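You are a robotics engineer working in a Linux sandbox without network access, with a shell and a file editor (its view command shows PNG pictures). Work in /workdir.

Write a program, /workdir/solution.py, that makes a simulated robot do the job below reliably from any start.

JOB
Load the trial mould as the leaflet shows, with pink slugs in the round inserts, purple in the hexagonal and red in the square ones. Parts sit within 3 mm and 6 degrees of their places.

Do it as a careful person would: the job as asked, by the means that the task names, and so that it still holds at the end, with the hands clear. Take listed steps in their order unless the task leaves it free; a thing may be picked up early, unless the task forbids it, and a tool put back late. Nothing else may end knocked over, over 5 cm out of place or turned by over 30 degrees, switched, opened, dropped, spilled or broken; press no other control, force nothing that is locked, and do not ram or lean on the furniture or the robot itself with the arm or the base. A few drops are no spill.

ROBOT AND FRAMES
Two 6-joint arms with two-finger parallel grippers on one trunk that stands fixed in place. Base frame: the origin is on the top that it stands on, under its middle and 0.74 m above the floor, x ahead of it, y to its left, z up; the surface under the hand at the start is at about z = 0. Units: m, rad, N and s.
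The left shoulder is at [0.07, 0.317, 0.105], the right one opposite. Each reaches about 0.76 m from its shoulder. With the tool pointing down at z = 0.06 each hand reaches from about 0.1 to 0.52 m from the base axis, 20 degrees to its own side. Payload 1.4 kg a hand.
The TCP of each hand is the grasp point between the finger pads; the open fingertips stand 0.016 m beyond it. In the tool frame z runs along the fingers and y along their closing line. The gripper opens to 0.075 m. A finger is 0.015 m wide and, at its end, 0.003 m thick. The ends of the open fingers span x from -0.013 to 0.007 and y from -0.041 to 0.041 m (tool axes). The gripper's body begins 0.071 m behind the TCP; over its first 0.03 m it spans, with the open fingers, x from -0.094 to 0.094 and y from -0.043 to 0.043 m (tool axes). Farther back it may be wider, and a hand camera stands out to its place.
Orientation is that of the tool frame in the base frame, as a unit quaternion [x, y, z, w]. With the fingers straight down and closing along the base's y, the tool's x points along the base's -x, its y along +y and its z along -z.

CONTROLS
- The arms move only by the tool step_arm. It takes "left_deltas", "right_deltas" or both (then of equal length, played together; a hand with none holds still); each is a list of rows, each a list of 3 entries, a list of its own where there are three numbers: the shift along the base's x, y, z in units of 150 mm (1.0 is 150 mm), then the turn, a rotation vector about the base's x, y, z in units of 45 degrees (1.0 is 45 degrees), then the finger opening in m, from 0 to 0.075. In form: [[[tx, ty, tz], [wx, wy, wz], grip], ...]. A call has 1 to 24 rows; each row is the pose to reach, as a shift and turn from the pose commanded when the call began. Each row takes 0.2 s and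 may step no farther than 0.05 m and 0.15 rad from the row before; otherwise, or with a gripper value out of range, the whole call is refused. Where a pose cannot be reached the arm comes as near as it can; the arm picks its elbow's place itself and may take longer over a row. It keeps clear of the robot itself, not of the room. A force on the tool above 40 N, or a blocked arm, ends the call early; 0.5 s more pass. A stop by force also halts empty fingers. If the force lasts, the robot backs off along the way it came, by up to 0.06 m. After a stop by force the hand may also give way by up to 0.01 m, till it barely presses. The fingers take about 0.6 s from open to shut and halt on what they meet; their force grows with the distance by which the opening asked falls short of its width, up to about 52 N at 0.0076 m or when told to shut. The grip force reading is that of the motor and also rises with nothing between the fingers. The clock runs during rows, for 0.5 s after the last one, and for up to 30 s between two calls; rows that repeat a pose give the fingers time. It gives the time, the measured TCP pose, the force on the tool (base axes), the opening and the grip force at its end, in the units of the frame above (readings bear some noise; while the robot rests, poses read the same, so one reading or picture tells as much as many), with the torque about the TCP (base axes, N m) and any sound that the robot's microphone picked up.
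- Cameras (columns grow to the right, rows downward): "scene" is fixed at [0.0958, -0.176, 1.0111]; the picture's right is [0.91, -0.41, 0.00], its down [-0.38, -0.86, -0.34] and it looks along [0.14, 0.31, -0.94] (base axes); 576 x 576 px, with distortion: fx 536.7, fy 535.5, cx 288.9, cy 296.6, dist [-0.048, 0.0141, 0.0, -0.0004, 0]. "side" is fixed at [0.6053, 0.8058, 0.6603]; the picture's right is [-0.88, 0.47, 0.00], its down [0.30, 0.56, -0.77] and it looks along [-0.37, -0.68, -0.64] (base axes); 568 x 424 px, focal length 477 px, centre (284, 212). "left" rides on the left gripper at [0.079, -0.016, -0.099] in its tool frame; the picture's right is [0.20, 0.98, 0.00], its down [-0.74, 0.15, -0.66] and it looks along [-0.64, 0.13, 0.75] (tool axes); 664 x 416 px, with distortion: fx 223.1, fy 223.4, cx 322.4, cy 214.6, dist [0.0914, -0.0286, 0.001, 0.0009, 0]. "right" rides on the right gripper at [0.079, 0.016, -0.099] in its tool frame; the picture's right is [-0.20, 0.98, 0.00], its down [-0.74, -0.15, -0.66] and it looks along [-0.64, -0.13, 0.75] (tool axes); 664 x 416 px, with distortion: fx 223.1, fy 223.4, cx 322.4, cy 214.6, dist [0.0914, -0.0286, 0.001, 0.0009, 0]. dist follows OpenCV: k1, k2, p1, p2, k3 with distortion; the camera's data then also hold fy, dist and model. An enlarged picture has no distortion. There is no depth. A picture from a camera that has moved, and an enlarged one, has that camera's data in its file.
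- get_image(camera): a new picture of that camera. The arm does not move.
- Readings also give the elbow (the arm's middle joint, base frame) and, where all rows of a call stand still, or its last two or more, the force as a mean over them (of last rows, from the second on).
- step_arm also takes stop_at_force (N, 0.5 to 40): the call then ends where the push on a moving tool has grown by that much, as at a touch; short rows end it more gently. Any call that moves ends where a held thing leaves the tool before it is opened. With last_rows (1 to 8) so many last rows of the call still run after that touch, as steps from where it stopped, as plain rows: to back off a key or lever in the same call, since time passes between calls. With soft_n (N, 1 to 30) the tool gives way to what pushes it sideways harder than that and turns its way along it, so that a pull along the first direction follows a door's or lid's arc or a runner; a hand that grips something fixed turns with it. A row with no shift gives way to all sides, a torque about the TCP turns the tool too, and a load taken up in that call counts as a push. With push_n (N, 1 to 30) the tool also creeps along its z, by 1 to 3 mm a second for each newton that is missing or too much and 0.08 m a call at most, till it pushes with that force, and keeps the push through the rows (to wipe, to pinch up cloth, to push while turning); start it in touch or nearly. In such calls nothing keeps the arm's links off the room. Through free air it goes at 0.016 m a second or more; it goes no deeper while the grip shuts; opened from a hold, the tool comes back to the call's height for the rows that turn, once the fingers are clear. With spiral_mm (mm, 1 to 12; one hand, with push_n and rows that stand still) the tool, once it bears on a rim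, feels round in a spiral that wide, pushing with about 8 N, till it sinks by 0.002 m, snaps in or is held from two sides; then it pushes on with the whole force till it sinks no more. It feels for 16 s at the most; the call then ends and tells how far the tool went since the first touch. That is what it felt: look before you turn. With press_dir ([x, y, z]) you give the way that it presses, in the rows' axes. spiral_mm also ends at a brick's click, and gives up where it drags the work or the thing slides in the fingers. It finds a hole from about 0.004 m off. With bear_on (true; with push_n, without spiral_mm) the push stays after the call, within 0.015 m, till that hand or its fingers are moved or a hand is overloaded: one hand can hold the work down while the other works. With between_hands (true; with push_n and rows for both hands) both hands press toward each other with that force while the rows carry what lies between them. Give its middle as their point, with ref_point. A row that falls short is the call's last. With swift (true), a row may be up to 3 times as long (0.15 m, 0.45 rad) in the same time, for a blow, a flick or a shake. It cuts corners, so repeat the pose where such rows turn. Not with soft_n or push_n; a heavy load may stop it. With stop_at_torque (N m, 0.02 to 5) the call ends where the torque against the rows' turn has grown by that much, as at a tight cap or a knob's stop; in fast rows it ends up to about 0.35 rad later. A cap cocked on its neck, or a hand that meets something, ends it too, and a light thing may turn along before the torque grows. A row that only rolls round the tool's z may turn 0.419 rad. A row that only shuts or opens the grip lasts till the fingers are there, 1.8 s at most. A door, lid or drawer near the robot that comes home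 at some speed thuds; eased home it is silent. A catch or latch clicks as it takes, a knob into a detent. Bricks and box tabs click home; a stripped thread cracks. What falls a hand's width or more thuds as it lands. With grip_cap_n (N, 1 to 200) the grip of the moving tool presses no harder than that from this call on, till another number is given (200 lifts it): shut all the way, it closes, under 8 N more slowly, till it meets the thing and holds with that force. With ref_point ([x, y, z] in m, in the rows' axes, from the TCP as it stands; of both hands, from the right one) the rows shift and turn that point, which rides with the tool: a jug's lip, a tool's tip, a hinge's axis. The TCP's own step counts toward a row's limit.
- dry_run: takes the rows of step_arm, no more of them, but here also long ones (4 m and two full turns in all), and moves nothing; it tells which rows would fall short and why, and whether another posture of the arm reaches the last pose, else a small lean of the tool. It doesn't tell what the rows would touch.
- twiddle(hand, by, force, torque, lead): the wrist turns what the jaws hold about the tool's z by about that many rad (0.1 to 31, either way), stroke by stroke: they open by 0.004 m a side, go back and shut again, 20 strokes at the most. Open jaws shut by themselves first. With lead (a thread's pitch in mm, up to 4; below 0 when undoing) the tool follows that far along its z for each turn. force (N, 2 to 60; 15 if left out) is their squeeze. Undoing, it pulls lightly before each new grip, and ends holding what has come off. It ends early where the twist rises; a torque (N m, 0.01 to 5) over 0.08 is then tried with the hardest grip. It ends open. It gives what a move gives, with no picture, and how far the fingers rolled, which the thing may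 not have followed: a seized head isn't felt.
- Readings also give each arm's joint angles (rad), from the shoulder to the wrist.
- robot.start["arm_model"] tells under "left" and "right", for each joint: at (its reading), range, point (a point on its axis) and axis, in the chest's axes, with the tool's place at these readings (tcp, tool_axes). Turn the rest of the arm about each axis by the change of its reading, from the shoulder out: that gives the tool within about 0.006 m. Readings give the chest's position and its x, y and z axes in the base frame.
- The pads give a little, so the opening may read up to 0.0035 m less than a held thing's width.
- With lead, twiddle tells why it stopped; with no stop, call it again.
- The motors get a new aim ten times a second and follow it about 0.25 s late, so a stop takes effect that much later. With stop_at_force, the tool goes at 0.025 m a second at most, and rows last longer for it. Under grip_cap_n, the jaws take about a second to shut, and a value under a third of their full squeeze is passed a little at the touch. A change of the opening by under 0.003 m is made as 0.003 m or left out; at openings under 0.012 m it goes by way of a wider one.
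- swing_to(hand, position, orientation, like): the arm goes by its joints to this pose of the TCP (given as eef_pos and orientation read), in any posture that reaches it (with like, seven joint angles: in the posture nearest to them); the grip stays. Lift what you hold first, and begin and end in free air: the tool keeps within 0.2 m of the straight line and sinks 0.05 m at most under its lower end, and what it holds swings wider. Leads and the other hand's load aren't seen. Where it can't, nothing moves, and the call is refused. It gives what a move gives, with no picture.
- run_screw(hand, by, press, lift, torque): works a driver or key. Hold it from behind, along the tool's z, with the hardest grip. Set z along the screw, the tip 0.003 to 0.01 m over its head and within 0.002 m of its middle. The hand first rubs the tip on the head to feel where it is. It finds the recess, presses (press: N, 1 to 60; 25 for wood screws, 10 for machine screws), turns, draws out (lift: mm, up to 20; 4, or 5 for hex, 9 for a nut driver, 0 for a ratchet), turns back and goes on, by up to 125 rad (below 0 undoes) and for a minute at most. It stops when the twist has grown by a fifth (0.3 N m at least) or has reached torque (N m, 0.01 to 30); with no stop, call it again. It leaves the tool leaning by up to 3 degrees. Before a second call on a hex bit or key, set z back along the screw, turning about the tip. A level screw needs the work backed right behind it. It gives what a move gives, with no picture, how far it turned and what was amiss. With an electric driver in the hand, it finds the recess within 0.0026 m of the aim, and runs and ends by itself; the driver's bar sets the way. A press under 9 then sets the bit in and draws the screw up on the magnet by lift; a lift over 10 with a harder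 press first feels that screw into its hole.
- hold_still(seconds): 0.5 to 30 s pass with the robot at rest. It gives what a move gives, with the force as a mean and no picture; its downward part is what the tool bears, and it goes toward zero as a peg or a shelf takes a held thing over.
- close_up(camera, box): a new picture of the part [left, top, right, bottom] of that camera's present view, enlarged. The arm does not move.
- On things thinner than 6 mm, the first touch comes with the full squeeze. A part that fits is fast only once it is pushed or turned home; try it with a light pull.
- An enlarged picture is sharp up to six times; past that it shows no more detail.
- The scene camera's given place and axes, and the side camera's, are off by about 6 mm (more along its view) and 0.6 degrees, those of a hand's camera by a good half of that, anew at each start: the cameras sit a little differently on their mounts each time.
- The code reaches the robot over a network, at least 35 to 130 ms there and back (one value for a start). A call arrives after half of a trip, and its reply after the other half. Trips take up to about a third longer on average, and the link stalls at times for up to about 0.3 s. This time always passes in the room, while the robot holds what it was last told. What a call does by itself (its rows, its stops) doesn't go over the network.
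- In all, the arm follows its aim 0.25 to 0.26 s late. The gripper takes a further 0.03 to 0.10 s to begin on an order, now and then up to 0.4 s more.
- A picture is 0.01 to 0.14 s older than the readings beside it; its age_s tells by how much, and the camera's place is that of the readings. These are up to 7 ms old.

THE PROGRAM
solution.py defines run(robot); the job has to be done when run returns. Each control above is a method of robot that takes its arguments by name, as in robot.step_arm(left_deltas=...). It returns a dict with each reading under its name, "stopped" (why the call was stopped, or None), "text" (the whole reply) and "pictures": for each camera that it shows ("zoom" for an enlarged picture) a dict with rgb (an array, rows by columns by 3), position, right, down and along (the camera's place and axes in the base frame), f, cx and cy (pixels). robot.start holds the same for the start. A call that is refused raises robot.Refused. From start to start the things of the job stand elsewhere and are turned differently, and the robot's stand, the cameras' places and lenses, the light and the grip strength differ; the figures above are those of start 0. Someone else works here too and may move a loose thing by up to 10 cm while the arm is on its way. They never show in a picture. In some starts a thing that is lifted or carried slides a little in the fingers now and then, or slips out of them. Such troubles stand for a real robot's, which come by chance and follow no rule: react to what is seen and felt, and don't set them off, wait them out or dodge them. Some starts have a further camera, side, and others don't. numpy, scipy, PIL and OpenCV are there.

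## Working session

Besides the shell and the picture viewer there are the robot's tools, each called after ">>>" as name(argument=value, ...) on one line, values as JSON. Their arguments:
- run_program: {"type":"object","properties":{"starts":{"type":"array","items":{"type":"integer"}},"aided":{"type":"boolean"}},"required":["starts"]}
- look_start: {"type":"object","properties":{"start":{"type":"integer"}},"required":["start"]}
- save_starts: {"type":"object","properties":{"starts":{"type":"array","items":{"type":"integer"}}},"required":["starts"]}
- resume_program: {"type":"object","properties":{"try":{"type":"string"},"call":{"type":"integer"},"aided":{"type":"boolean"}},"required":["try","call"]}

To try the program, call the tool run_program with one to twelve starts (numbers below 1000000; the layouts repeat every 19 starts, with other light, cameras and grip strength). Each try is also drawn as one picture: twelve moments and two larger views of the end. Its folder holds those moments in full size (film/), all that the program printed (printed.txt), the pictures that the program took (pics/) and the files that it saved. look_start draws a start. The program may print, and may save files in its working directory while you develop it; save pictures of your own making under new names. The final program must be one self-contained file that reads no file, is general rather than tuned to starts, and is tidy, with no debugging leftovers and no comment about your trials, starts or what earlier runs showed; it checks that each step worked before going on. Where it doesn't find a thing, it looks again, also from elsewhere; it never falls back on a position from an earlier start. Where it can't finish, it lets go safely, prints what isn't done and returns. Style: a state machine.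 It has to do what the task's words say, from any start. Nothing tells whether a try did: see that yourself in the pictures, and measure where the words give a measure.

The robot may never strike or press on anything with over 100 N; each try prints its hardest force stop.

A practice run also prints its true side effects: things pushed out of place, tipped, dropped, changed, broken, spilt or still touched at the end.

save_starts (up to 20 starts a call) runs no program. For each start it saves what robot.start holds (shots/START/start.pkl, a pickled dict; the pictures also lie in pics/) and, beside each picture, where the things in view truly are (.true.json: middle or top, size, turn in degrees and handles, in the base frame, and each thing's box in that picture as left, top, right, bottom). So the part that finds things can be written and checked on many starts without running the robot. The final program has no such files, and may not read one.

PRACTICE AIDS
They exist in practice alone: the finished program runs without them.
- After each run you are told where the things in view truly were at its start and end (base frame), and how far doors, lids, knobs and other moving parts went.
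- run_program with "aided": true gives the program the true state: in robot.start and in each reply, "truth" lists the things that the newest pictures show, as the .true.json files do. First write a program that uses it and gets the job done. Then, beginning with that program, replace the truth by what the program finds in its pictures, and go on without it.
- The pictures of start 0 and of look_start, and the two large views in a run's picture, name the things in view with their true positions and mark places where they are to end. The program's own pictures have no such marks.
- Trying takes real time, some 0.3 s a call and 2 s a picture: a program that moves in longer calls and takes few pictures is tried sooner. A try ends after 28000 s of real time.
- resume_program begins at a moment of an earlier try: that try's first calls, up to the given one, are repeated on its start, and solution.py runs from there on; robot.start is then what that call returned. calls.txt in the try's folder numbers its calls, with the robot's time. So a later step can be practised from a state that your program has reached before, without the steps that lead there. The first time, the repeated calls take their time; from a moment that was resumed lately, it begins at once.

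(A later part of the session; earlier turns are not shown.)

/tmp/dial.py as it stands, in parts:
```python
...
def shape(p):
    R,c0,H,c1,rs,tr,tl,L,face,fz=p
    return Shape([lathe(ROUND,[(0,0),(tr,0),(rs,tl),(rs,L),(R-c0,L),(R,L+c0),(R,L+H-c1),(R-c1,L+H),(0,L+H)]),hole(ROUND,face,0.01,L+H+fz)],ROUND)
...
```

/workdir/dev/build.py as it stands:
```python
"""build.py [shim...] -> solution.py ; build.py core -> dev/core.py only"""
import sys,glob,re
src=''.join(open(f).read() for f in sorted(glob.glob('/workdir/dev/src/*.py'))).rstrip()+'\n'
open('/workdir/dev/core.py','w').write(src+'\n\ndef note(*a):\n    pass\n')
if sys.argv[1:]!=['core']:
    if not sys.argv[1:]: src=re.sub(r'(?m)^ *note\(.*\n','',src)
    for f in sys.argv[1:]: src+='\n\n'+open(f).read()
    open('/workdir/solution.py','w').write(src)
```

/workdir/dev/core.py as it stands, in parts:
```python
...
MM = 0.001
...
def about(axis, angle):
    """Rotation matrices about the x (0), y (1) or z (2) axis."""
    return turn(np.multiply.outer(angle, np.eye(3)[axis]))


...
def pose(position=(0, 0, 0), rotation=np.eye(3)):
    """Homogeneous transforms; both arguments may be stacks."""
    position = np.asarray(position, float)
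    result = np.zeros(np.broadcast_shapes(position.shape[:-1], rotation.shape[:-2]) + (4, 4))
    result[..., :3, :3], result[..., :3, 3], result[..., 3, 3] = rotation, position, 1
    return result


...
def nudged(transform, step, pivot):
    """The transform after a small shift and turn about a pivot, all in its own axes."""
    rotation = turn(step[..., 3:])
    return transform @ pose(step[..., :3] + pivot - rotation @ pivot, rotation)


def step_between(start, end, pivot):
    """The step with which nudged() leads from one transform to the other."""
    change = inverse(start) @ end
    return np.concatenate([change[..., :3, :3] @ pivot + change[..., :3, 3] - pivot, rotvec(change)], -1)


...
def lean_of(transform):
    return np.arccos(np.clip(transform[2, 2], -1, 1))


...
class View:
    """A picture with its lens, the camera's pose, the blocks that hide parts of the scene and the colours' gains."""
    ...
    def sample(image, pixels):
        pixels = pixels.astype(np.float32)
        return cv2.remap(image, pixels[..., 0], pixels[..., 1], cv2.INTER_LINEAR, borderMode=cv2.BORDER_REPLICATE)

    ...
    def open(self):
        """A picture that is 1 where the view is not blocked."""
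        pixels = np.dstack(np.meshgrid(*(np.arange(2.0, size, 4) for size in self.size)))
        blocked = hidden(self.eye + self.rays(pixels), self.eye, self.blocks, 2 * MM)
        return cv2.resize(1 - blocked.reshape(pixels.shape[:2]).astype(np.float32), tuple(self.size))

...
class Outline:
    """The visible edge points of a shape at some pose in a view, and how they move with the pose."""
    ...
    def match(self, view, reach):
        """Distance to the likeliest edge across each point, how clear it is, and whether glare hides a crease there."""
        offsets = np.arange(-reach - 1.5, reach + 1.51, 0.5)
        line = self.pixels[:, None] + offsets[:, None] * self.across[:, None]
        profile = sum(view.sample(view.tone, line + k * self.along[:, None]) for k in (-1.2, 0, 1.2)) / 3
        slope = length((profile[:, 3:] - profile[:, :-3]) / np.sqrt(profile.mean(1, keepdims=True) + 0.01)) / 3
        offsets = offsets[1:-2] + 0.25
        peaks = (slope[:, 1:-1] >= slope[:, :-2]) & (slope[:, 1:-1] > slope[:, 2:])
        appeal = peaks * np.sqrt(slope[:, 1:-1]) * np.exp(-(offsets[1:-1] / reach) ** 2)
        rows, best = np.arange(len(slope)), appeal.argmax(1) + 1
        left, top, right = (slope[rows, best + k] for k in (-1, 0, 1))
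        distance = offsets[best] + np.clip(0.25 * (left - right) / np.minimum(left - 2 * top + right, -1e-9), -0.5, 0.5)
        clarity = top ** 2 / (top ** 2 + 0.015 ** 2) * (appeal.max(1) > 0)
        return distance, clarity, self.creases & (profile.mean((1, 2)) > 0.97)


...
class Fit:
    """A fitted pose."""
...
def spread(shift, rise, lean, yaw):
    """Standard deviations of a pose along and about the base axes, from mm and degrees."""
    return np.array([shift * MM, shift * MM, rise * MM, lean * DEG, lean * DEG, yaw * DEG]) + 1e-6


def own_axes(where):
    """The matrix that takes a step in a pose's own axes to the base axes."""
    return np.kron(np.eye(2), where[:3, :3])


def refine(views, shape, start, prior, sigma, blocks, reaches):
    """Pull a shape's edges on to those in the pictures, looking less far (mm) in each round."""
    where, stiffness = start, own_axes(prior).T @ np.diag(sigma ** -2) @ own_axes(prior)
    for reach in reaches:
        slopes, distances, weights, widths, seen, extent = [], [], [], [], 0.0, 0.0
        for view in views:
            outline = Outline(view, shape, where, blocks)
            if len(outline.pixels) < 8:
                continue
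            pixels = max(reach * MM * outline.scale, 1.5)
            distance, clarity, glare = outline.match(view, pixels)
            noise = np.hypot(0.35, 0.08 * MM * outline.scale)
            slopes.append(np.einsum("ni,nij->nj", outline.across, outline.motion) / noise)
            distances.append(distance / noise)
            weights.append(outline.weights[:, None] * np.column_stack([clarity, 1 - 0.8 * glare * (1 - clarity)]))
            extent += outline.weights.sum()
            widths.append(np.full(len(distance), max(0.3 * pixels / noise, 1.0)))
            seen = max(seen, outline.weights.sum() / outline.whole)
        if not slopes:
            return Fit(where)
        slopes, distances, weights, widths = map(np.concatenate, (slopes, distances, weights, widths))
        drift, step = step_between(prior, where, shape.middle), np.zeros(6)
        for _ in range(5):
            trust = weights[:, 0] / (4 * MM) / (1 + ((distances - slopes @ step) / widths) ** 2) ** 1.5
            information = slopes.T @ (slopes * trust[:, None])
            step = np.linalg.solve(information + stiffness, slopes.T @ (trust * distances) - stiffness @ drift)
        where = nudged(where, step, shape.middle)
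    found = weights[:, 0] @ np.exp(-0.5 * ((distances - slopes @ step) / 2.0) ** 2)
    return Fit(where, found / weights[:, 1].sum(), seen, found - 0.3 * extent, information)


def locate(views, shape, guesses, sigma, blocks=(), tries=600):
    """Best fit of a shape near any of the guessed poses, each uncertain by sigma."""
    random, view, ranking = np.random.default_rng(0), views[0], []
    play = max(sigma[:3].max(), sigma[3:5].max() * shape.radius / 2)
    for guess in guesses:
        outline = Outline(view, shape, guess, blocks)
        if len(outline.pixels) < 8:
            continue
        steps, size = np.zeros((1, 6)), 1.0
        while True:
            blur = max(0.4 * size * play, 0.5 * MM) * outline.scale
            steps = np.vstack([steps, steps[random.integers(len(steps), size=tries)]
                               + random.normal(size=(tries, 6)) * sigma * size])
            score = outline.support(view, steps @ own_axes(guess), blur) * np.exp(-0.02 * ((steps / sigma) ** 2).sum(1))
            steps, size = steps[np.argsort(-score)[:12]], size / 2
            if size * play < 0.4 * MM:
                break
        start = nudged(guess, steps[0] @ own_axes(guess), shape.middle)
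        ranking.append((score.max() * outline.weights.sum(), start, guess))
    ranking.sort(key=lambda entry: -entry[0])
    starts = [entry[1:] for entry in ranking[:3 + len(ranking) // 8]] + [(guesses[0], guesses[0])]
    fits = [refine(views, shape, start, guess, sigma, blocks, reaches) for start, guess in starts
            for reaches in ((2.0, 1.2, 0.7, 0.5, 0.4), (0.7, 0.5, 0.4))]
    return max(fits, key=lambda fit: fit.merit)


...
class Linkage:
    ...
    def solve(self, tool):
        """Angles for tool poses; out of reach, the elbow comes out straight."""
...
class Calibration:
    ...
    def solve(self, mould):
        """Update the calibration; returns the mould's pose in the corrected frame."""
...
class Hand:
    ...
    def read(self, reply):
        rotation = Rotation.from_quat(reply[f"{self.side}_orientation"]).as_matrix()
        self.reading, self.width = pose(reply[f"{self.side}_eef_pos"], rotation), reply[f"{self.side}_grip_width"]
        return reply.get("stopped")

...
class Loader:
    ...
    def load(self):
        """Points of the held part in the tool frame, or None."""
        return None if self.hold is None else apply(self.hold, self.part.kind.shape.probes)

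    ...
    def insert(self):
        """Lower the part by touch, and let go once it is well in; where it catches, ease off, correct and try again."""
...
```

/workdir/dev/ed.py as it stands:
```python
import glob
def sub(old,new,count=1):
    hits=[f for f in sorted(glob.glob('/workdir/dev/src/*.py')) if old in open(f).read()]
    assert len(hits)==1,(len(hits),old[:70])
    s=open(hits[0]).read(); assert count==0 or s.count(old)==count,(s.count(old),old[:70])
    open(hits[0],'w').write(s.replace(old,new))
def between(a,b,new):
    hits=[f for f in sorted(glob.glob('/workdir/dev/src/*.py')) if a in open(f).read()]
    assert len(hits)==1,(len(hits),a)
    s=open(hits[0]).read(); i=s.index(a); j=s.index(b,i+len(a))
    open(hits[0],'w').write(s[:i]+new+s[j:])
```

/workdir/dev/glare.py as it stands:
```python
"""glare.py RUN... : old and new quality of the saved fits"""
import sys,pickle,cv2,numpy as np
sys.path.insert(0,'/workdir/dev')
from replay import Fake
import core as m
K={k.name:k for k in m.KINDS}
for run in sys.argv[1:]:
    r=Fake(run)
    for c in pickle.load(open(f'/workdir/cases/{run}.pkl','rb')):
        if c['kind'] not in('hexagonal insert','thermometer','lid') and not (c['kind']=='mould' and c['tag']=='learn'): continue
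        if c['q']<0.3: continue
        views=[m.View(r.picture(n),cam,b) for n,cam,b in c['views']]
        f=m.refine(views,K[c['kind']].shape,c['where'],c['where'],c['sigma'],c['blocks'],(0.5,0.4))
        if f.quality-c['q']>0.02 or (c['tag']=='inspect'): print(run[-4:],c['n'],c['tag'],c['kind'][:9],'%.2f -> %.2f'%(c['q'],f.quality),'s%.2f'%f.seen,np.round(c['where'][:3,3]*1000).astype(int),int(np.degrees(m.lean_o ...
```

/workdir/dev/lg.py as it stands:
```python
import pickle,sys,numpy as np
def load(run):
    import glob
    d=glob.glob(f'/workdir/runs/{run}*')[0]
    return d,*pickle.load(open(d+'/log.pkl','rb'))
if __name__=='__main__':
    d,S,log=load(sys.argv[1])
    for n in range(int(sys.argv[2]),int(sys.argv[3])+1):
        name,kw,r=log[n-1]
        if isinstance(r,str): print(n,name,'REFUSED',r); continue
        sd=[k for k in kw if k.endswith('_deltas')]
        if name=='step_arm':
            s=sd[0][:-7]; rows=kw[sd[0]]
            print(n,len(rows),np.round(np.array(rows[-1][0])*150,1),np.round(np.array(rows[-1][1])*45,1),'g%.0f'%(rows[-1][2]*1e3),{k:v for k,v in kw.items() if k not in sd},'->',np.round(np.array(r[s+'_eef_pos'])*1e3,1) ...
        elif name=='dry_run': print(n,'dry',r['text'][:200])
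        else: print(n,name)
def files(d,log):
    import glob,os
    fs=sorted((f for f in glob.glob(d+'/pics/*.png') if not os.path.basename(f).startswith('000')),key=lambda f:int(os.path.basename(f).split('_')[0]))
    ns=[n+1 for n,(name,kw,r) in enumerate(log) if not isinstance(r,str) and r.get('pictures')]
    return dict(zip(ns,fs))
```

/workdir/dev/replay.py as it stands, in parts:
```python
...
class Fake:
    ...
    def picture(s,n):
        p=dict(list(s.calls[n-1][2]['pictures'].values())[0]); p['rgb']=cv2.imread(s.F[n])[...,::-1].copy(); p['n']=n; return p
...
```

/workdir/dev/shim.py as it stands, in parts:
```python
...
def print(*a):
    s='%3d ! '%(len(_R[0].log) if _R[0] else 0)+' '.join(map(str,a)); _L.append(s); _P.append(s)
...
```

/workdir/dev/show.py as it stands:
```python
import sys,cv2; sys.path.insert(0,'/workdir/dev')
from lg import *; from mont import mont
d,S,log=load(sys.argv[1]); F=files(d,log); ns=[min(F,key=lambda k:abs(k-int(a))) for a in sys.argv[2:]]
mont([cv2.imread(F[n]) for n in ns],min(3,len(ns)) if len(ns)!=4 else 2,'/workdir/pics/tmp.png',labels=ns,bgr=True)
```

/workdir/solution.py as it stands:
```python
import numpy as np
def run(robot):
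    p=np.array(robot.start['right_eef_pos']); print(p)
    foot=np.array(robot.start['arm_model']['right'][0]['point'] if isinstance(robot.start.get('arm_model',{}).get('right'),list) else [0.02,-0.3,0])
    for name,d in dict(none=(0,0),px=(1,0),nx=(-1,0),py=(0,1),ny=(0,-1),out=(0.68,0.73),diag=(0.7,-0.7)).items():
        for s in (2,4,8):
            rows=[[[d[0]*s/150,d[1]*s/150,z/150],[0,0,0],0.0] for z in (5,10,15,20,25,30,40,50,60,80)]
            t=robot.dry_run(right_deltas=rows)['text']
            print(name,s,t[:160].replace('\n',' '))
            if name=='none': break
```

```bash
cd /workdir && cat > /tmp/g2.py <<'E'
import sys,pickle,cv2,numpy as np
sys.path.insert(0,'/workdir/dev')
from replay import Fake
import core as m
K={k.name:k for k in m.KINDS}
out=[]
for run in sys.argv[1:]:
    r=Fake(run)
    for c in pickle.load(open(f'/workdir/cases/{run}.pkl','rb')):
        if c['kind'] not in('hexagonal insert','lid') or c['q']<0.4 or c['tag'] not in('recognise','inspect','check') or c['seen']<0.45: continue
        n,cam,b=c['views'][0]; v=m.View(r.picture(n),cam,b)
        o=m.Outline(v,K[c['kind']].shape,c['where'],c['blocks'])
        d,cl,g=o.match(v,max(0.4e-3*o.scale,1.5)); noise=np.hypot(0.35,0.08e-3*o.scale)
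        f=o.weights*cl*np.exp(-0.5*(d/noise/2)**2)
        lost=(o.weights*g*(1-cl)).sum()/o.weights.sum()
        burnt=v.sample(v.tone,o.pixels[None])[0].mean(-1)>0.97
        lost_o=(o.weights*burnt*(1-cl)*~o.creases).sum()/o.weights.sum()
        if lost>0.04: print(c['n'],c['tag'][:3],c['kind'][:3],'q%.2f o%.2f l%.2f lo%.2f'%(f.sum()/o.weights.sum(),f[~o.creases].sum()/o.weights[~o.creases].sum(),lost,lost_o),*np.round(c['where'][:3,3]*1000).astype(int),int(np.degrees(m.lean_of(c['where']))),end='; ')
E
python /tmp/g2.py 041_start1029 041_start1145 041_start1076
```

```text
58 rec lid q0.40 o0.37 l0.09 lo0.10 206 -594 -2 0; 64 rec hex q0.63 o0.74 l0.13 lo0.05 333 -212 -1 0; 96 rec lid q0.32 o0.31 l0.16 lo0.27 206 -602 -2 0; 145 rec hex q0.71 o0.88 l0.11 lo0.00 337 -206 2 1; 166 rec hex q0.60 o0.70 l0.13 lo0.06 334 -203 2 1; 181 rec hex q0.62 o0.73 l0.14 lo0.09 331 -203 0 2; 197 rec hex q0.61 o0.69 l0.11 lo0.06 132 -61 4 0; 198 rec hex q0.65 o0.79 l0.14 lo0.07 330 -207 1 0; 262 che hex q0.62 o0.82 l0.20 lo0.03 253 -349 15 0; 306 ins hex q0.58 o0.78 l0.23 lo0.04 252 -348 14 0; 314 ins hex q0.52 o0.72 l0.24 lo0.05 252 -348 14 0; 321 ins hex q0.45 o0.67 l0.31 lo0.16 252 -347 15 1; 328 rec hex q0.62 o0.76 l0.10 lo0.02 130 -55 5 1; 329 rec hex q0.65 o0.76 l0.06 lo0.00 130 -55 5 1; 330 rec hex q0.57 o0.71 l0.13 lo0.05 130 -55 5 1; 340 rec hex q0.69 o0.84 l0.08 lo0.00 130 -55 4 1; 341 rec hex q0.64 o0.80 l0.11 lo0.02 131 -55 4 1; 342 rec hex q0.65 o0.82 l0.10 lo0.00 131 -55 4 1; 351 rec hex q0.59 o0.73 l0.13 lo0.07 131 -55 5 1; 352 rec hex q0.69 o0.82 l0.07 lo0.01 131 -55 4 1; 353 rec hex q0.66 o0.80 l0.09 lo0.02 131 -55 4 1; 371 rec hex q0.61 o0.71 l0.10 lo0.06 130 -57 5 1; 372 rec hex q0.61 o0.72 l0.09 lo0.05 130 -57 5 1; 373 rec hex q0.61 o0.71 l0.09 lo0.06 130 -57 5 1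; 392 ins hex q0.53 o0.73 l0.24 lo0.08 252 -348 14 0; 400 ins hex q0.61 o0.78 l0.18 lo0.03 252 -347 14 0; 407 ins hex q0.48 o0.71 l0.30 lo0.14 252 -348 15 1; 421 rec hex q0.52 o0.62 l0.17 lo0.22 532 -506 20 89; 439 rec lid q0.38 o0.45 l0.09 lo0.09 204 -592 -6 0; 460 rec hex q0.55 o0.61 l0.11 lo0.21 563 -181 18 89; 471 rec lid q0.46 o0.33 l0.08 lo0.10 202 -599 -2 1; 480 rec hex q0.42 o0.46 l0.17 lo0.32 543 -421 18 90; 492 rec lid q0.45 o0.49 l0.08 lo0.31 204 -596 -4 0; 506 rec hex q0.47 o0.57 l0.18 lo0.22 543 -500 19 89; 530 rec hex q0.45 o0.52 l0.18 lo0.32 543 -513 18 90; 535 rec hex q0.41 o0.49 l0.22 lo0.35 330 -515 24 89; 546 rec hex q0.44 o0.43 l0.12 lo0.35 559 -275 18 91; 581 rec hex q0.72 o0.87 l0.14 lo0.00 75 -58 33 178; 594 rec hex q0.61 o0.75 l0.12 lo0.08 74 -58 5 1; 603 rec hex q0.69 o0.83 l0.09 lo0.03 76 -59 4 0; 612 rec hex q0.44 o0.47 l0.14 lo0.33 553 -274 18 89; 618 rec hex q0.73 o0.86 l0.13 lo0.00 76 -59 33 179; 645 che hex q0.54 o0.78 l0.25 lo0.04 196 -360 15 1; 651 ins hex q0.51 o0.73 l0.27 lo0.07 252 -348 14 0; 655 ins hex q0.50 o0.74 l0.26 lo0.05 197 -360 14 1; 659 ins hex q0.60 o0.78 l0.18 lo0.03 251 -348 14 0; 662 ins hex q0.47 o0.71 l0.23 lo0.10 197 -361 14 0; 666 ins hex q0.59 o0.84 l0.26 lo0.04 252 -348 15 1; 669 ins hex q0.46 o0.67 l0.25 lo0.08 197 -361 14 1; 673 rec hex q0.59 o0.77 l0.17 lo0.02 197 -360 14 1; 674 rec hex q0.57 o0.75 l0.20 lo0.03 197 -360 14 1; 689 rec hex q0.50 o0.71 l0.20 lo0.08 197 -360 14 0; 701 rec hex q0.42 o0.49 l0.08 lo0.00 196 -350 59 149; 702 rec hex q0.56 o0.68 l0.12 lo0.07 196 -352 54 151; 703 rec hex q0.48 o0.56 l0.13 lo0.06 197 -352 56 153; 707 rec hex q0.48 o0.93 l0.34 lo0.00 252 -347 15 1; 720 rec hex q0.40 o0.45 l0.09 lo0.09 160 -494 25 92; 725 rec hex q0.44 o0.59 l0.20 lo0.10 197 -364 28 28; 726 rec hex q0.48 o0.59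 l0.12 lo0.09 196 -350 55 152; 750 rec hex q0.63 o0.80 l0.19 lo0.03 196 -359 14 1; 751 rec hex q0.59 o0.79 l0.22 lo0.03 196 -359 15 1; 752 rec hex q0.42 o0.52 l0.13 lo0.00 193 -357 69 172; 757 rec hex q0.53 o0.56 l0.12 lo0.23 159 -295 56 88; 765 rec hex q0.66 o0.80 l0.11 lo0.00 197 -362 13 0; 766 rec hex q0.48 o0.64 l0.17 lo0.10 201 -364 29 26; 781 rec hex q0.66 o0.81 l0.05 lo0.00 197 -360 13 1; 782 rec hex q0.64 o0.85 l0.08 lo0.00 197 -360 12 1; 837 ins hex q0.51 o0.70 l0.26 lo0.09 252 -348 14 0; 839 ins hex q0.57 o0.73 l0.13 lo0.02 196 -360 14 1; 845 ins hex q0.55 o0.71 l0.20 lo0.05 251 -348 14 0; 846 ins hex q0.54 o0.79 l0.21 lo0.04 196 -360 14 0; 851 ins hex q0.62 o0.86 l0.22 lo0.02 252 -348 15 1; 852 ins hex q0.44 o0.63 l0.25 lo0.09 197 -361 14 1; 29 rec lid q0.47 o0.48 l0.08 lo0.12 180 -626 -1 1; 36 rec hex q0.80 o0.85 l0.06 lo0.00 278 -192 1 0; 38 rec hex q0.70 o0.74 l0.04 lo0.04 191 -53 2 0; 85 rec lid q0.42 o0.44 l0.07 lo0.09 182 -624 -1 0; 104 rec lid q0.47 o0.52 l0.14 lo0.21 182 -631 -4 0; 121 rec lid q0.40 o0.42 l0.04 lo0.10 583 -474 0 1; 168 rec hex q0.75 o0.78 l0.04 lo0.00 193 -49 3 0; 41 rec hex q0.61 o0.72 l0.08 lo0.04 351 -295 0 0; 65 rec hex q0.61 o0.72 l0.11 lo0.05 352 -295 0 0; 116 rec hex q0.80 o0.95 l0.05 lo0.00 356 -295 1 0; 166 rec hex q0.64 o0.74 l0.07 lo0.01 180 -99 2 1; 182 rec hex q0.63 o0.70 l0.07 lo0.02 180 -100 1 0; 240 che hex q0.65 o0.77 l0.07 lo0.00 254 -366 14 0; 
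```

```bash
cd /workdir && python - <<'E'
import sys; sys.path.insert(0,'dev')
from ed import *
sub('''        """Distance to the likeliest edge across each point, how clear it is, and whether glare hides a crease there."""''',
    '''        """Distance to the likeliest picture edge across each point, how clear that edge is, and how far lost in glare."""''')
sub("return distance, clarity, self.creases & (profile.mean((1, 2)) > 0.97)","return distance, clarity, (1 - clarity) * (profile.mean((1, 2)) > 0.97)")
sub("""            weights.append(outline.weights[:, None] * np.column_stack([clarity, 1 - 0.8 * glare * (1 - clarity)]))
            extent += outline.weights.sum()
""","""            weights.append(outline.weights[:, None] * np.column_stack([np.ones_like(clarity), clarity, excuse]))
""")
between('''def refine(''','''def locate(''','''def refine(views, shape, start, prior, sigma, blocks, reaches):
    """Pull a shape's edges on to those in the pictures, looking less far (mm) in each round.

    Creases that are lost in glare do not count against the fit, unless the outline is lost in it as well."""
    where, stiffness = start, own_axes(prior).T @ np.diag(sigma ** -2) @ own_axes(prior)
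    for reach in reaches:
        slopes, distances, weights, widths = [], [], [], []
        seen = extent = excused = 0.0
        for view in views:
            outline = Outline(view, shape, where, blocks)
            if len(outline.pixels) < 8:
                continue
            pixels = max(reach * MM * outline.scale, 1.5)
            distance, clarity, glare = outline.match(view, pixels)
            noise = np.hypot(0.35, 0.08 * MM * outline.scale)
            slopes.append(np.einsum("ni,nij->nj", outline.across, outline.motion) / noise)
            distances.append(distance / noise)
            weights.append(outline.weights * clarity)
            widths.append(np.full(len(distance), max(0.3 * pixels / noise, 1.0)))
            seen, extent = max(seen, outline.weights.sum() / outline.whole), extent + outline.weights.sum()
            excused += max(outline.weights @ np.where(outline.creases, glare, -glare), 0)
        if not slopes:
            return Fit(where)
        slopes, distances, weights, widths = map(np.concatenate, (slopes, distances, weights, widths))
        drift, step = step_between(prior, where, shape.middle), np.zeros(6)
        for _ in range(5):
            trust = weights / (4 * MM) / (1 + ((distances - slopes @ step) / widths) ** 2) ** 1.5
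            information = slopes.T @ (slopes * trust[:, None])
            step = np.linalg.solve(information + stiffness, slopes.T @ (trust * distances) - stiffness @ drift)
        where = nudged(where, step, shape.middle)
    found = weights @ np.exp(-0.5 * ((distances - slopes @ step) / 2.0) ** 2)
    return Fit(where, found / (extent - excused), seen, found - 0.3 * extent, information)


''')
sub('''        """Distance to the likeliest picture edge across each point, how clear that edge is, and how far lost in glare."""''',
    '''        """Distance to the likeliest picture edge across each point, how clear that is, and how far lost in glare."""''')
E
python dev/build.py core && python dev/glare.py 041_start1029 041_start1145 041_start1076 | awk '{print $2,$3,$4,$5,$7,$8,$9,$10,$11,$12,$13}' | awk '$5>0.5 || $2=="inspect"' | tr '\n' ';' | sed 's/recognise/r/g; s/hexagonal/h/g; s/inspect/INS/g'; awk 'length>120{print FILENAME": "FNR}' dev/src/*.py
```

```text
64 r h 0.63 0.69 s0.90 [ 333 -212 -1] 0;145 r h 0.71 0.80 s0.88 [ 337 -206 2] 1;166 r h 0.60 0.65 s0.88 [ 334 -203 2] 1;181 r h 0.62 0.65 s0.86 [ 331 -203 0] 2;197 r h 0.61 0.65 s0.87 [132 -61 4] 0 ;198 r h 0.65 0.69 s0.83 [ 330 -207 1] 0;241 pick h 0.73 0.82 s0.87 [ 334 -207 2] 0;243 pick h 0.77 0.82 s0.84 [ 333 -207 1] 0;248 hold h 0.81 0.85 s0.67 [ 333 -207 89] 0;258 hold h 0.68 0.78 s0.67 [ 253 -349 32] 0;262 check h 0.62 0.74 s0.61 [ 253 -349 15] 0;293 pick h 0.68 0.75 s0.85 [132 -59 5] 1 ;295 pick h 0.79 0.81 s0.85 [132 -59 5] 1 ;306 INS h 0.58 0.71 s0.61 [ 252 -348 14] 0;310 INS h 0.44 0.44 s0.68 [ 193 -358 16] 3;314 INS h 0.52 0.65 s0.67 [ 252 -348 14] 0;317 INS h 0.50 0.51 s0.69 [ 192 -360 17] 2;321 INS h 0.45 0.53 s0.69 [ 252 -347 15] 1;324 INS h 0.41 0.42 s0.62 [ 197 -356 15] 3;328 r h 0.62 0.68 s0.85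 [130 -55 5] 1 ;329 r h 0.65 0.69 s0.85 [130 -55 5] 1 ;330 r h 0.57 0.62 s0.85 [130 -55 5] 1 ;340 r h 0.69 0.75 s0.85 [130 -55 4] 1 ;341 r h 0.63 0.70 s0.85 [131 -55 4] 1 ;342 r h 0.65 0.72 s0.85 [131 -55 4] 1 ;351 r h 0.59 0.63 s0.85 [131 -55 5] 1 ;352 r h 0.69 0.74 s0.85 [131 -55 4] 1 ;353 r h 0.66 0.70 s0.85 [131 -55 4] 1 ;360 r h 0.76 0.82 s0.22 [135 -52 35] 148 ;371 r h 0.60 0.63 s0.86 [130 -57 5] 1 ;372 r h 0.61 0.63 s0.86 [130 -57 5] 1 ;384 pick h 0.68 0.74 s0.85 [129 -54 5] 1 ;392 INS h 0.53 0.63 s0.61 [ 252 -348 14] 0;396 INS h 0.43 0.46 s0.67 [ 195 -358 13] 3;400 INS h 0.61 0.72 s0.67 [ 252 -347 14] 0;403 INS h 0.49 0.51 s0.68 [ 192 -359 17] 2;407 INS h 0.48 0.57 s0.68 [ 252 -348 15] 1;410 INS h 0.37 0.37 s0.61 [ 198 -357 12] 2;574 r h 0.64 0.69 s0.33 [ 560 -162 17] 92;581 r h 0.72 0.83 s0.74 [ 75 -58 33] 178;594 r h 0.61 0.65 s0.77 [ 74 -58 5] 1;603 r h 0.69 0.74 s0.88 [ 76 -59 4] 0;618 r h 0.73 0.85 s0.85 [ 76 -59 33] 179;624 pick h 0.74 0.79 s0.85 [ 74 -56 5] 1;626 pick h 0.76 0.80 s0.85 [ 74 -56 6] 1;630 hold h 0.70 0.75 s0.63 [ 75 -55 87] 1;637 hold h 0.75 0.80 s0.66 [ 195 -359 34] 0;640 hold h 0.77 0.83 s0.65 [ 197 -361 32] 0;645 check h 0.54 0.69 s0.62 [ 196 -360 15] 1;651 INS h 0.51 0.63 s0.61 [ 252 -348 14] 0;655 INS h 0.50 0.64 s0.68 [ 197 -360 14] 1;659 INS h 0.60 0.71 s0.67 [ 251 -348 14] 0;662 INS h 0.47 0.54 s0.68 [ 197 -361 14] 0;666 INS h 0.59 0.75 s0.68 [ 252 -348 15] 1;669 INS h 0.46 0.56 s0.61 [ 197 -361 14] 1;673 r h 0.59 0.70 s0.68 [ 197 -360 14] 1;674 r h 0.56 0.69 s0.68 [ 197 -360 14] 1;678 r h 0.49 0.59 s0.42 [ 253 -348 16] 4;689 r h 0.50 0.57 s0.68 [ 197 -360 14] 0;702 r h 0.56 0.58 s0.73 [ 196 -352 54] 151;703 r h 0.48 0.52 s0.58 [ 197 -352 56] 153;707 r h 0.63 0.81 s0.48 [ 252 -347 15] 1;717 r h 0.72 0.74 s0.87 [ 197 -361 15] 1;726 r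 h 0.48 0.51 s0.74 [ 196 -350 55] 152;728 r h 0.58 0.75 s0.36 [ 252 -347 15] 3;738 r h 0.75 0.82 s0.39 [ 194 -362 16] 4;739 r h 0.72 0.80 s0.39 [ 195 -362 16] 4;750 r h 0.64 0.75 s0.68 [ 196 -359 14] 1;751 r h 0.59 0.73 s0.68 [ 196 -359 15] 1;765 r h 0.65 0.74 s0.61 [ 197 -362 13] 0;766 r h 0.48 0.52 s0.78 [ 201 -364 29] 26;769 r h 0.51 0.68 s0.38 [ 251 -350 15] 1;781 r h 0.66 0.70 s0.65 [ 197 -360 13] 1;782 r h 0.64 0.68 s0.65 [ 197 -360 12] 1;837 INS h 0.51 0.61 s0.61 [ 252 -348 14] 0;839 INS h 0.57 0.64 s0.68 [ 196 -360 14] 1;845 INS h 0.55 0.64 s0.67 [ 251 -348 14] 0;846 INS h 0.54 0.66 s0.68 [ 196 -360 14] 0;851 INS h 0.62 0.77 s0.68 [ 252 -348 15] 1;852 INS h 0.44 0.52 s0.62 [ 197 -361 14] 1;36 r h 0.80 0.85 s0.86 [ 278 -192 1] 0;168 r h 0.75 0.78 s0.72 [193 -49 3] 0 ;206 pick h 0.87 0.90 s0.87 [193 -50 2] 0 ;215 INS h 0.48 0.52 s0.61 [ 188 -342 16] 3;216 INS h 0.41 0.44 s0.62 [ 239 -358 14] 3;223 INS h 0.42 0.47 s0.62 [ 187 -348 13] 3;224 INS h 0.41 0.42 s0.61 [ 240 -363 13] 5;231 r h 0.82 0.85 s0.85 [259 -58 1] 0 ;254 check h 0.82 0.84 s0.61 [ 246 -361 14] 0;65 r h 0.61 0.65 s0.86 [ 352 -295 0] 0;116 r h 0.80 0.85 s0.51 [ 356 -295 1] 0;166 r h 0.64 0.68 s0.84 [180 -99 2] 1 ;221 pick h 0.77 0.82 s0.87 [ 355 -292 0] 0;240 check h 0.65 0.69 s0.69 [ 254 -366 14] 0;269 pick h 0.76 0.79 s0.86 [180 -99 2] 0 ;dev/src/j_loader.py: 387
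```

```bash
cd /workdir && python - <<'E'
import sys; sys.path.insert(0,'dev')
from ed import *
sub("        seen = extent = excused = 0.0\n","        seen = extent = 0.0\n")
sub("""            seen, extent = max(seen, outline.weights.sum() / outline.whole), extent + outline.weights.sum()
            excused += max(outline.weights @ np.where(outline.creases, glare, -glare), 0)
""","""            seen = max(seen, outline.weights.sum() / outline.whole)
            extent += outline.weights.sum() - 0.95 * max(outline.weights @ np.where(outline.creases, glare, -glare), 0)
""")
sub("return Fit(where, found / (extent - excused), seen, found - 0.3 * extent, information)","return Fit(where, found / extent, seen, found - 0.3 * extent, information)")
E
python dev/build.py core; cat > /tmp/g3.py <<'E'
import sys,pickle,cv2,numpy as np
sys.path.insert(0,'/workdir/dev')
from replay import Fake
import core as m
K={k.name:k for k in m.KINDS}
run='041_start1029'; r=Fake(run); k=K['hexagonal insert']
for c in pickle.load(open(f'/workdir/cases/{run}.pkl','rb')):
    if c['kind']!=k.name or c['q']<0.6 or c['seen']<0.6 or c['tag'] not in('recognise','pick'): continue
    n,cam,b=c['views'][0]; v=m.View(r.picture(n),cam,b)
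    if 10<np.degrees(m.lean_of(c['where']))<170: continue
    up=c['where'] if c['where'][2,2]>0 else c['where']@m.pose(2*k.shape.middle,m.about(0,np.pi))
    dn=up@m.pose(2*k.shape.middle,m.about(0,np.pi))
    a,b=[m.locate([v],k.shape,[w],m.spread(2,2,1,2),c['blocks']) for w in(up,dn)]
    print(c['n'],c['tag'],int(np.degrees(m.lean_of(c['where']))),'up q%.2f m%.0f  down q%.2f m%.0f'%(a.quality,a.merit*1e3,b.quality,b.merit*1e3), 'X' if b.merit>a.merit else '')
E
python /tmp/g3.py; python dev/show.py 041_start1029 581 618 603
```

```text
64 recognise 0 up q0.69 m88  down q0.79 m84 
145 recognise 1 up q0.80 m109  down q0.83 m85 
166 recognise 1 up q0.65 m80  down q0.75 m75 
181 recognise 2 up q0.65 m79  down q0.82 m85 X
197 recognise 0 up q0.64 m80  down q0.75 m74 
198 recognise 0 up q0.69 m84  down q0.84 m85 X
241 pick 0 up q0.81 m113  down q0.85 m90 
243 pick 0 up q0.82 m113  down q0.85 m90 
293 pick 1 up q0.75 m96  down q0.83 m79 
295 pick 1 up q0.81 m117  down q0.77 m81 
328 recognise 1 up q0.67 m81  down q0.78 m71 
329 recognise 1 up q0.69 m87  down q0.74 m66 
340 recognise 1 up q0.75 m98  down q0.82 m77 
341 recognise 1 up q0.70 m86  down q0.81 m75 
342 recognise 1 up q0.72 m90  down q0.81 m75 
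352 recognise 1 up q0.73 m96  down q0.81 m75 
353 recognise 1 up q0.70 m88  down q0.81 m75 
371 recognise 1 up q0.63 m76  down q0.73 m70 
372 recognise 1 up q0.63 m77  down q0.73 m70 
373 recognise 1 up q0.63 m76  down q0.73 m69 
384 pick 1 up q0.74 m96  down q0.82 m77 
581 recognise 178 up q0.64 m71  down q0.83 m75 X
594 recognise 1 up q0.64 m72  down q0.83 m74 X
603 recognise 0 up q0.74 m102  down q0.84 m86 
618 recognise 179 up q0.68 m86  down q0.84 m88 X
624 pick 1 up q0.79 m109  down q0.79 m77 
626 pick 1 up q0.80 m113  down q0.80 m83 
716 recognise 9 up q0.66 m58  down q0.76 m42 
717 recognise 1 up q0.74 m71  down q0.73 m40 
750 recognise 1 up q0.74 m68  down q0.83 m53 
765 recognise 0 up q0.73 m65  down q0.79 m39 
781 recognise 1 up q0.69 m65  down q0.71 m42 
782 recognise 1 up q0.68 m62  down q0.72 m42 
792 recognise 4 up q0.77 m83  down q0.90 m52 
```

View /workdir/pics/tmp.png

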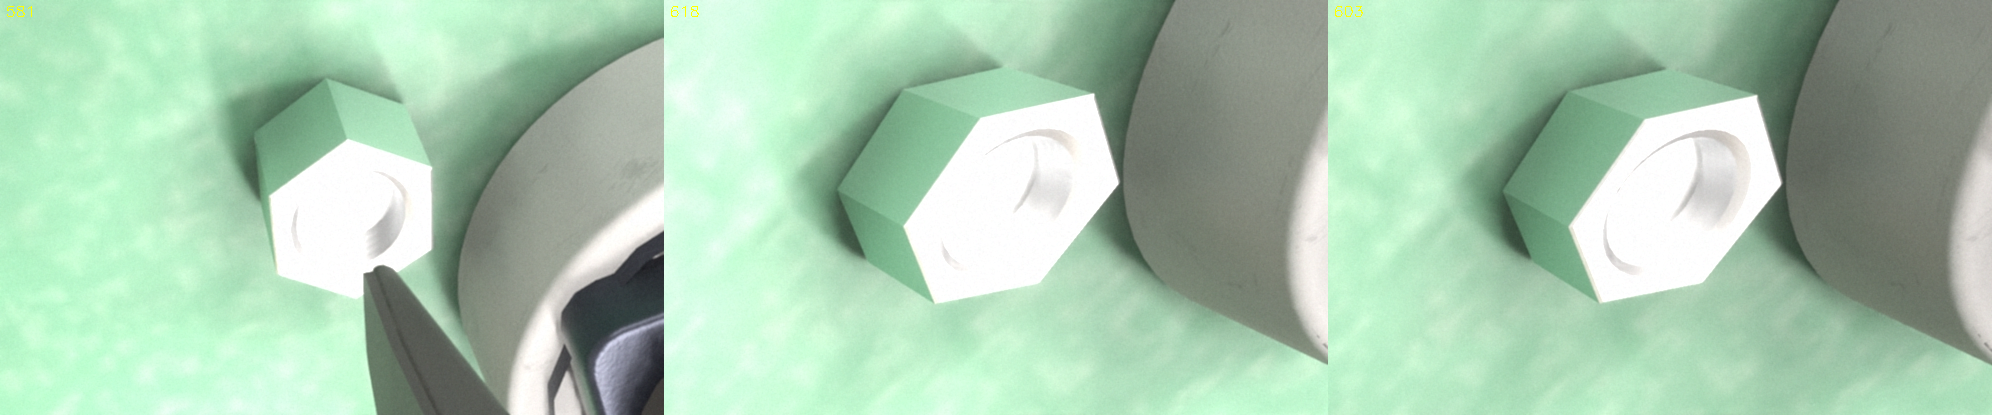

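```bash
cd /workdir && cat dev/looks.py | head -40; ls shots | wc -l; python - <<'E'
import pickle,glob,sys,numpy as np
sys.path.insert(0,'dev'); import core as m
rows=[]
for f in glob.glob('shots/*/start.pkl'):
    n=int(f.split('/')[1]); 
    if n<1000: continue
    s=pickle.load(open(f,'rb')); side='left' if n%19 in(0,8,15) else 'right'
    p=s['pictures'][side]; rgb=p['rgb'].astype(float)
    g=cv=None
    import cv2
    hsv=cv2.cvtColor(p['rgb'],cv2.COLOR_RGB2HSV); mask=(hsv[...,0]>50)&(hsv[...,0]<90)&(hsv[...,1]>35)
    gray=cv2.cvtColor(p['rgb'],cv2.COLOR_RGB2GRAY).astype(np.float32)
    noise=np.median(np.abs(gray-cv2.GaussianBlur(gray,(0,0),1.2))[mask])
    sharp=np.percentile(np.abs(cv2.Laplacian(cv2.GaussianBlur(gray,(0,0),.6),cv2.CV_32F)),99.5)/np.median(gray)
    rows.append((n,n%19,np.median(rgb[mask][:,1]),(rgb.min(-1)>247).mean(),noise/np.median(gray)*100,sharp))
R=np.array(rows)
for name,k,sg in(('bright',2,-1),('dark',2,1),('burnt',3,-1),('noisy',4,-1),('blur',5,1)):
    print(name,[(int(r[0]),int(r[1]),round(r[k],2)) for r in R[np.argsort(sg*R[:,k])[:8]]], 'median',np.median(R[:,k]).round(2))
E
```

```text
"""looks.py : cast, exposure, grain and sharpness of the working hand camera in the saved starts"""
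import glob,os,pickle,numpy as np,cv2
from PIL import Image
rows={}; ims={}
for d in glob.glob('/workdir/shots/*'):
    s=int(os.path.basename(d)); side='left' if s%19 in(0,8,15) else 'right'
    raw=cv2.imread(f'{d}/pics/000_{side}.png')[...,::-1].astype(np.float32)/255; im=cv2.GaussianBlur(raw,(0,0),1.5)
    h,sat,v=np.moveaxis(cv2.cvtColor(im,cv2.COLOR_RGB2HSV),-1,0); g=im[360:410,220:440].reshape(-1,3).mean(0)
    green=(h>95)&(h<185)&(sat>.15)&(v>.15); gi=cv2.erode(green.astype(np.uint8),np.ones((9,9)))>0
    grain=1.48*np.median(np.abs((raw-cv2.blur(raw,(3,3)))[gi]))
    gr=raw.mean(2); e1=np.hypot(cv2.Sobel(cv2.GaussianBlur(gr,(0,0),.5),5,1,0),cv2.Sobel(cv2.GaussianBlur(gr,(0,0),.5),5,0,1)); b=cv2.GaussianBlur(gr,(0,0),2); e2=np.hypot(cv2.Sobel(b,5,1,0),cv2.Sobel(b,5,0,1)); top=e2>np.percentile(e2,99.5)
    rows[s]=[np.log(g[0]/g[2]),np.log(g[1]/np.sqrt(g[0]*g[2])),g.mean(),np.median(v[green]),np.median(v),np.median(sat[green]),grain*255,np.median(e1[top]/e2[top]),(raw.min(2)>.98).mean()]
    ims[s]=cv2.resize((raw*255).astype(np.uint8),(220,138),interpolation=cv2.INTER_AREA)
S=np.array(sorted(rows)); R=np.array([rows[s] for s in S]); T=[]
for i,nm in enumerate('warm green body bench median benchsat grain sharp burnt'.split()):
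    o=np.argsort(R[:,i]); print('%-8s p5 %.3f p50 %.3f p95 %.3f | low'%(nm,*np.percentile(R[:,i],[5,50,95])),*['%d:%.3f'%(S[k],R[k,i]) for k in o[:4]],'| high',*['%d:%.3f'%(S[k],R[k,i]) for k in o[::-1][:4]])
    if nm in('warm','green','bench','sharp'):
        for k in [*o[:3],*o[-3:]]: t=ims[S[k]].copy(); cv2.putText(t,f'{S[k]} {nm}',(4,14),0,.45,(255,255,0),1); T.append(t)
print('corr',np.corrcoef(R[:,2:5].T).round(2).tolist())
Image.fromarray(np.vstack([np.hstack(T[i:i+6]) for i in range(0,len(T),6)])).save('/workdir/pics/tmp.png'); pickle.dump(rows,open('/tmp/looks.pkl','wb'))
219
bright [(1174, 15, np.float64(214.0)), (1041, 15, np.float64(209.0)), (1091, 8, np.float64(208.0)), (1003, 15, np.float64(207.0)), (1145, 5, np.float64(206.0)), (1007, 0, np.float64(201.0)), (1060, 15, np.float64(199.0)), (1100, 17, np.float64(196.0))] median 146.0
dark [(1105, 3, np.float64(108.0)), (1171, 12, np.float64(111.0)), (1142, 2, np.float64(114.0)), (1097, 14, np.float64(116.0)), (1018, 11, np.float64(117.0)), (1158, 18, np.float64(118.0)), (1017, 10, np.float64(119.0)), (1048, 3, np.float64(119.0))] median 146.0
burnt [(1145, 5, np.float64(0.12)), (1029, 3, np.float64(0.08)), (1187, 9, np.float64(0.05)), (1013, 6, np.float64(0.05)), (1091, 8, np.float64(0.05)), (1100, 17, np.float64(0.05)), (1082, 18, np.float64(0.05)), (1011, 4, np.float64(0.04))] median 0.0
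noisy [(1171, 12, np.float64(1.43)), (1065, 1, np.float64(1.37)), (1158, 18, np.float64(1.35)), (1089, 6, np.float64(1.32)), (1084, 1, np.float64(1.3)), (1075, 11, np.float64(1.26)), (1021, 14, np.float64(1.21)), (1129, 8, np.float64(1.2))] median 0.72
blur [(1197, 0, np.float64(0.15)), (1076, 12, np.float64(0.16)), (1193, 15, np.float64(0.17)), (1041, 15, np.float64(0.17)), (1038, 12, np.float64(0.18)), (1064, 0, np.float64(0.18)), (1126, 5, np.float64(0.19)), (1137, 16, np.float64(0.19))] median 0.32
```

```bash
cd /workdir && python dev/build.py dev/shim.py && python -c "import ast;ast.parse(open('solution.py').read())"
```

```text
(no output)
```

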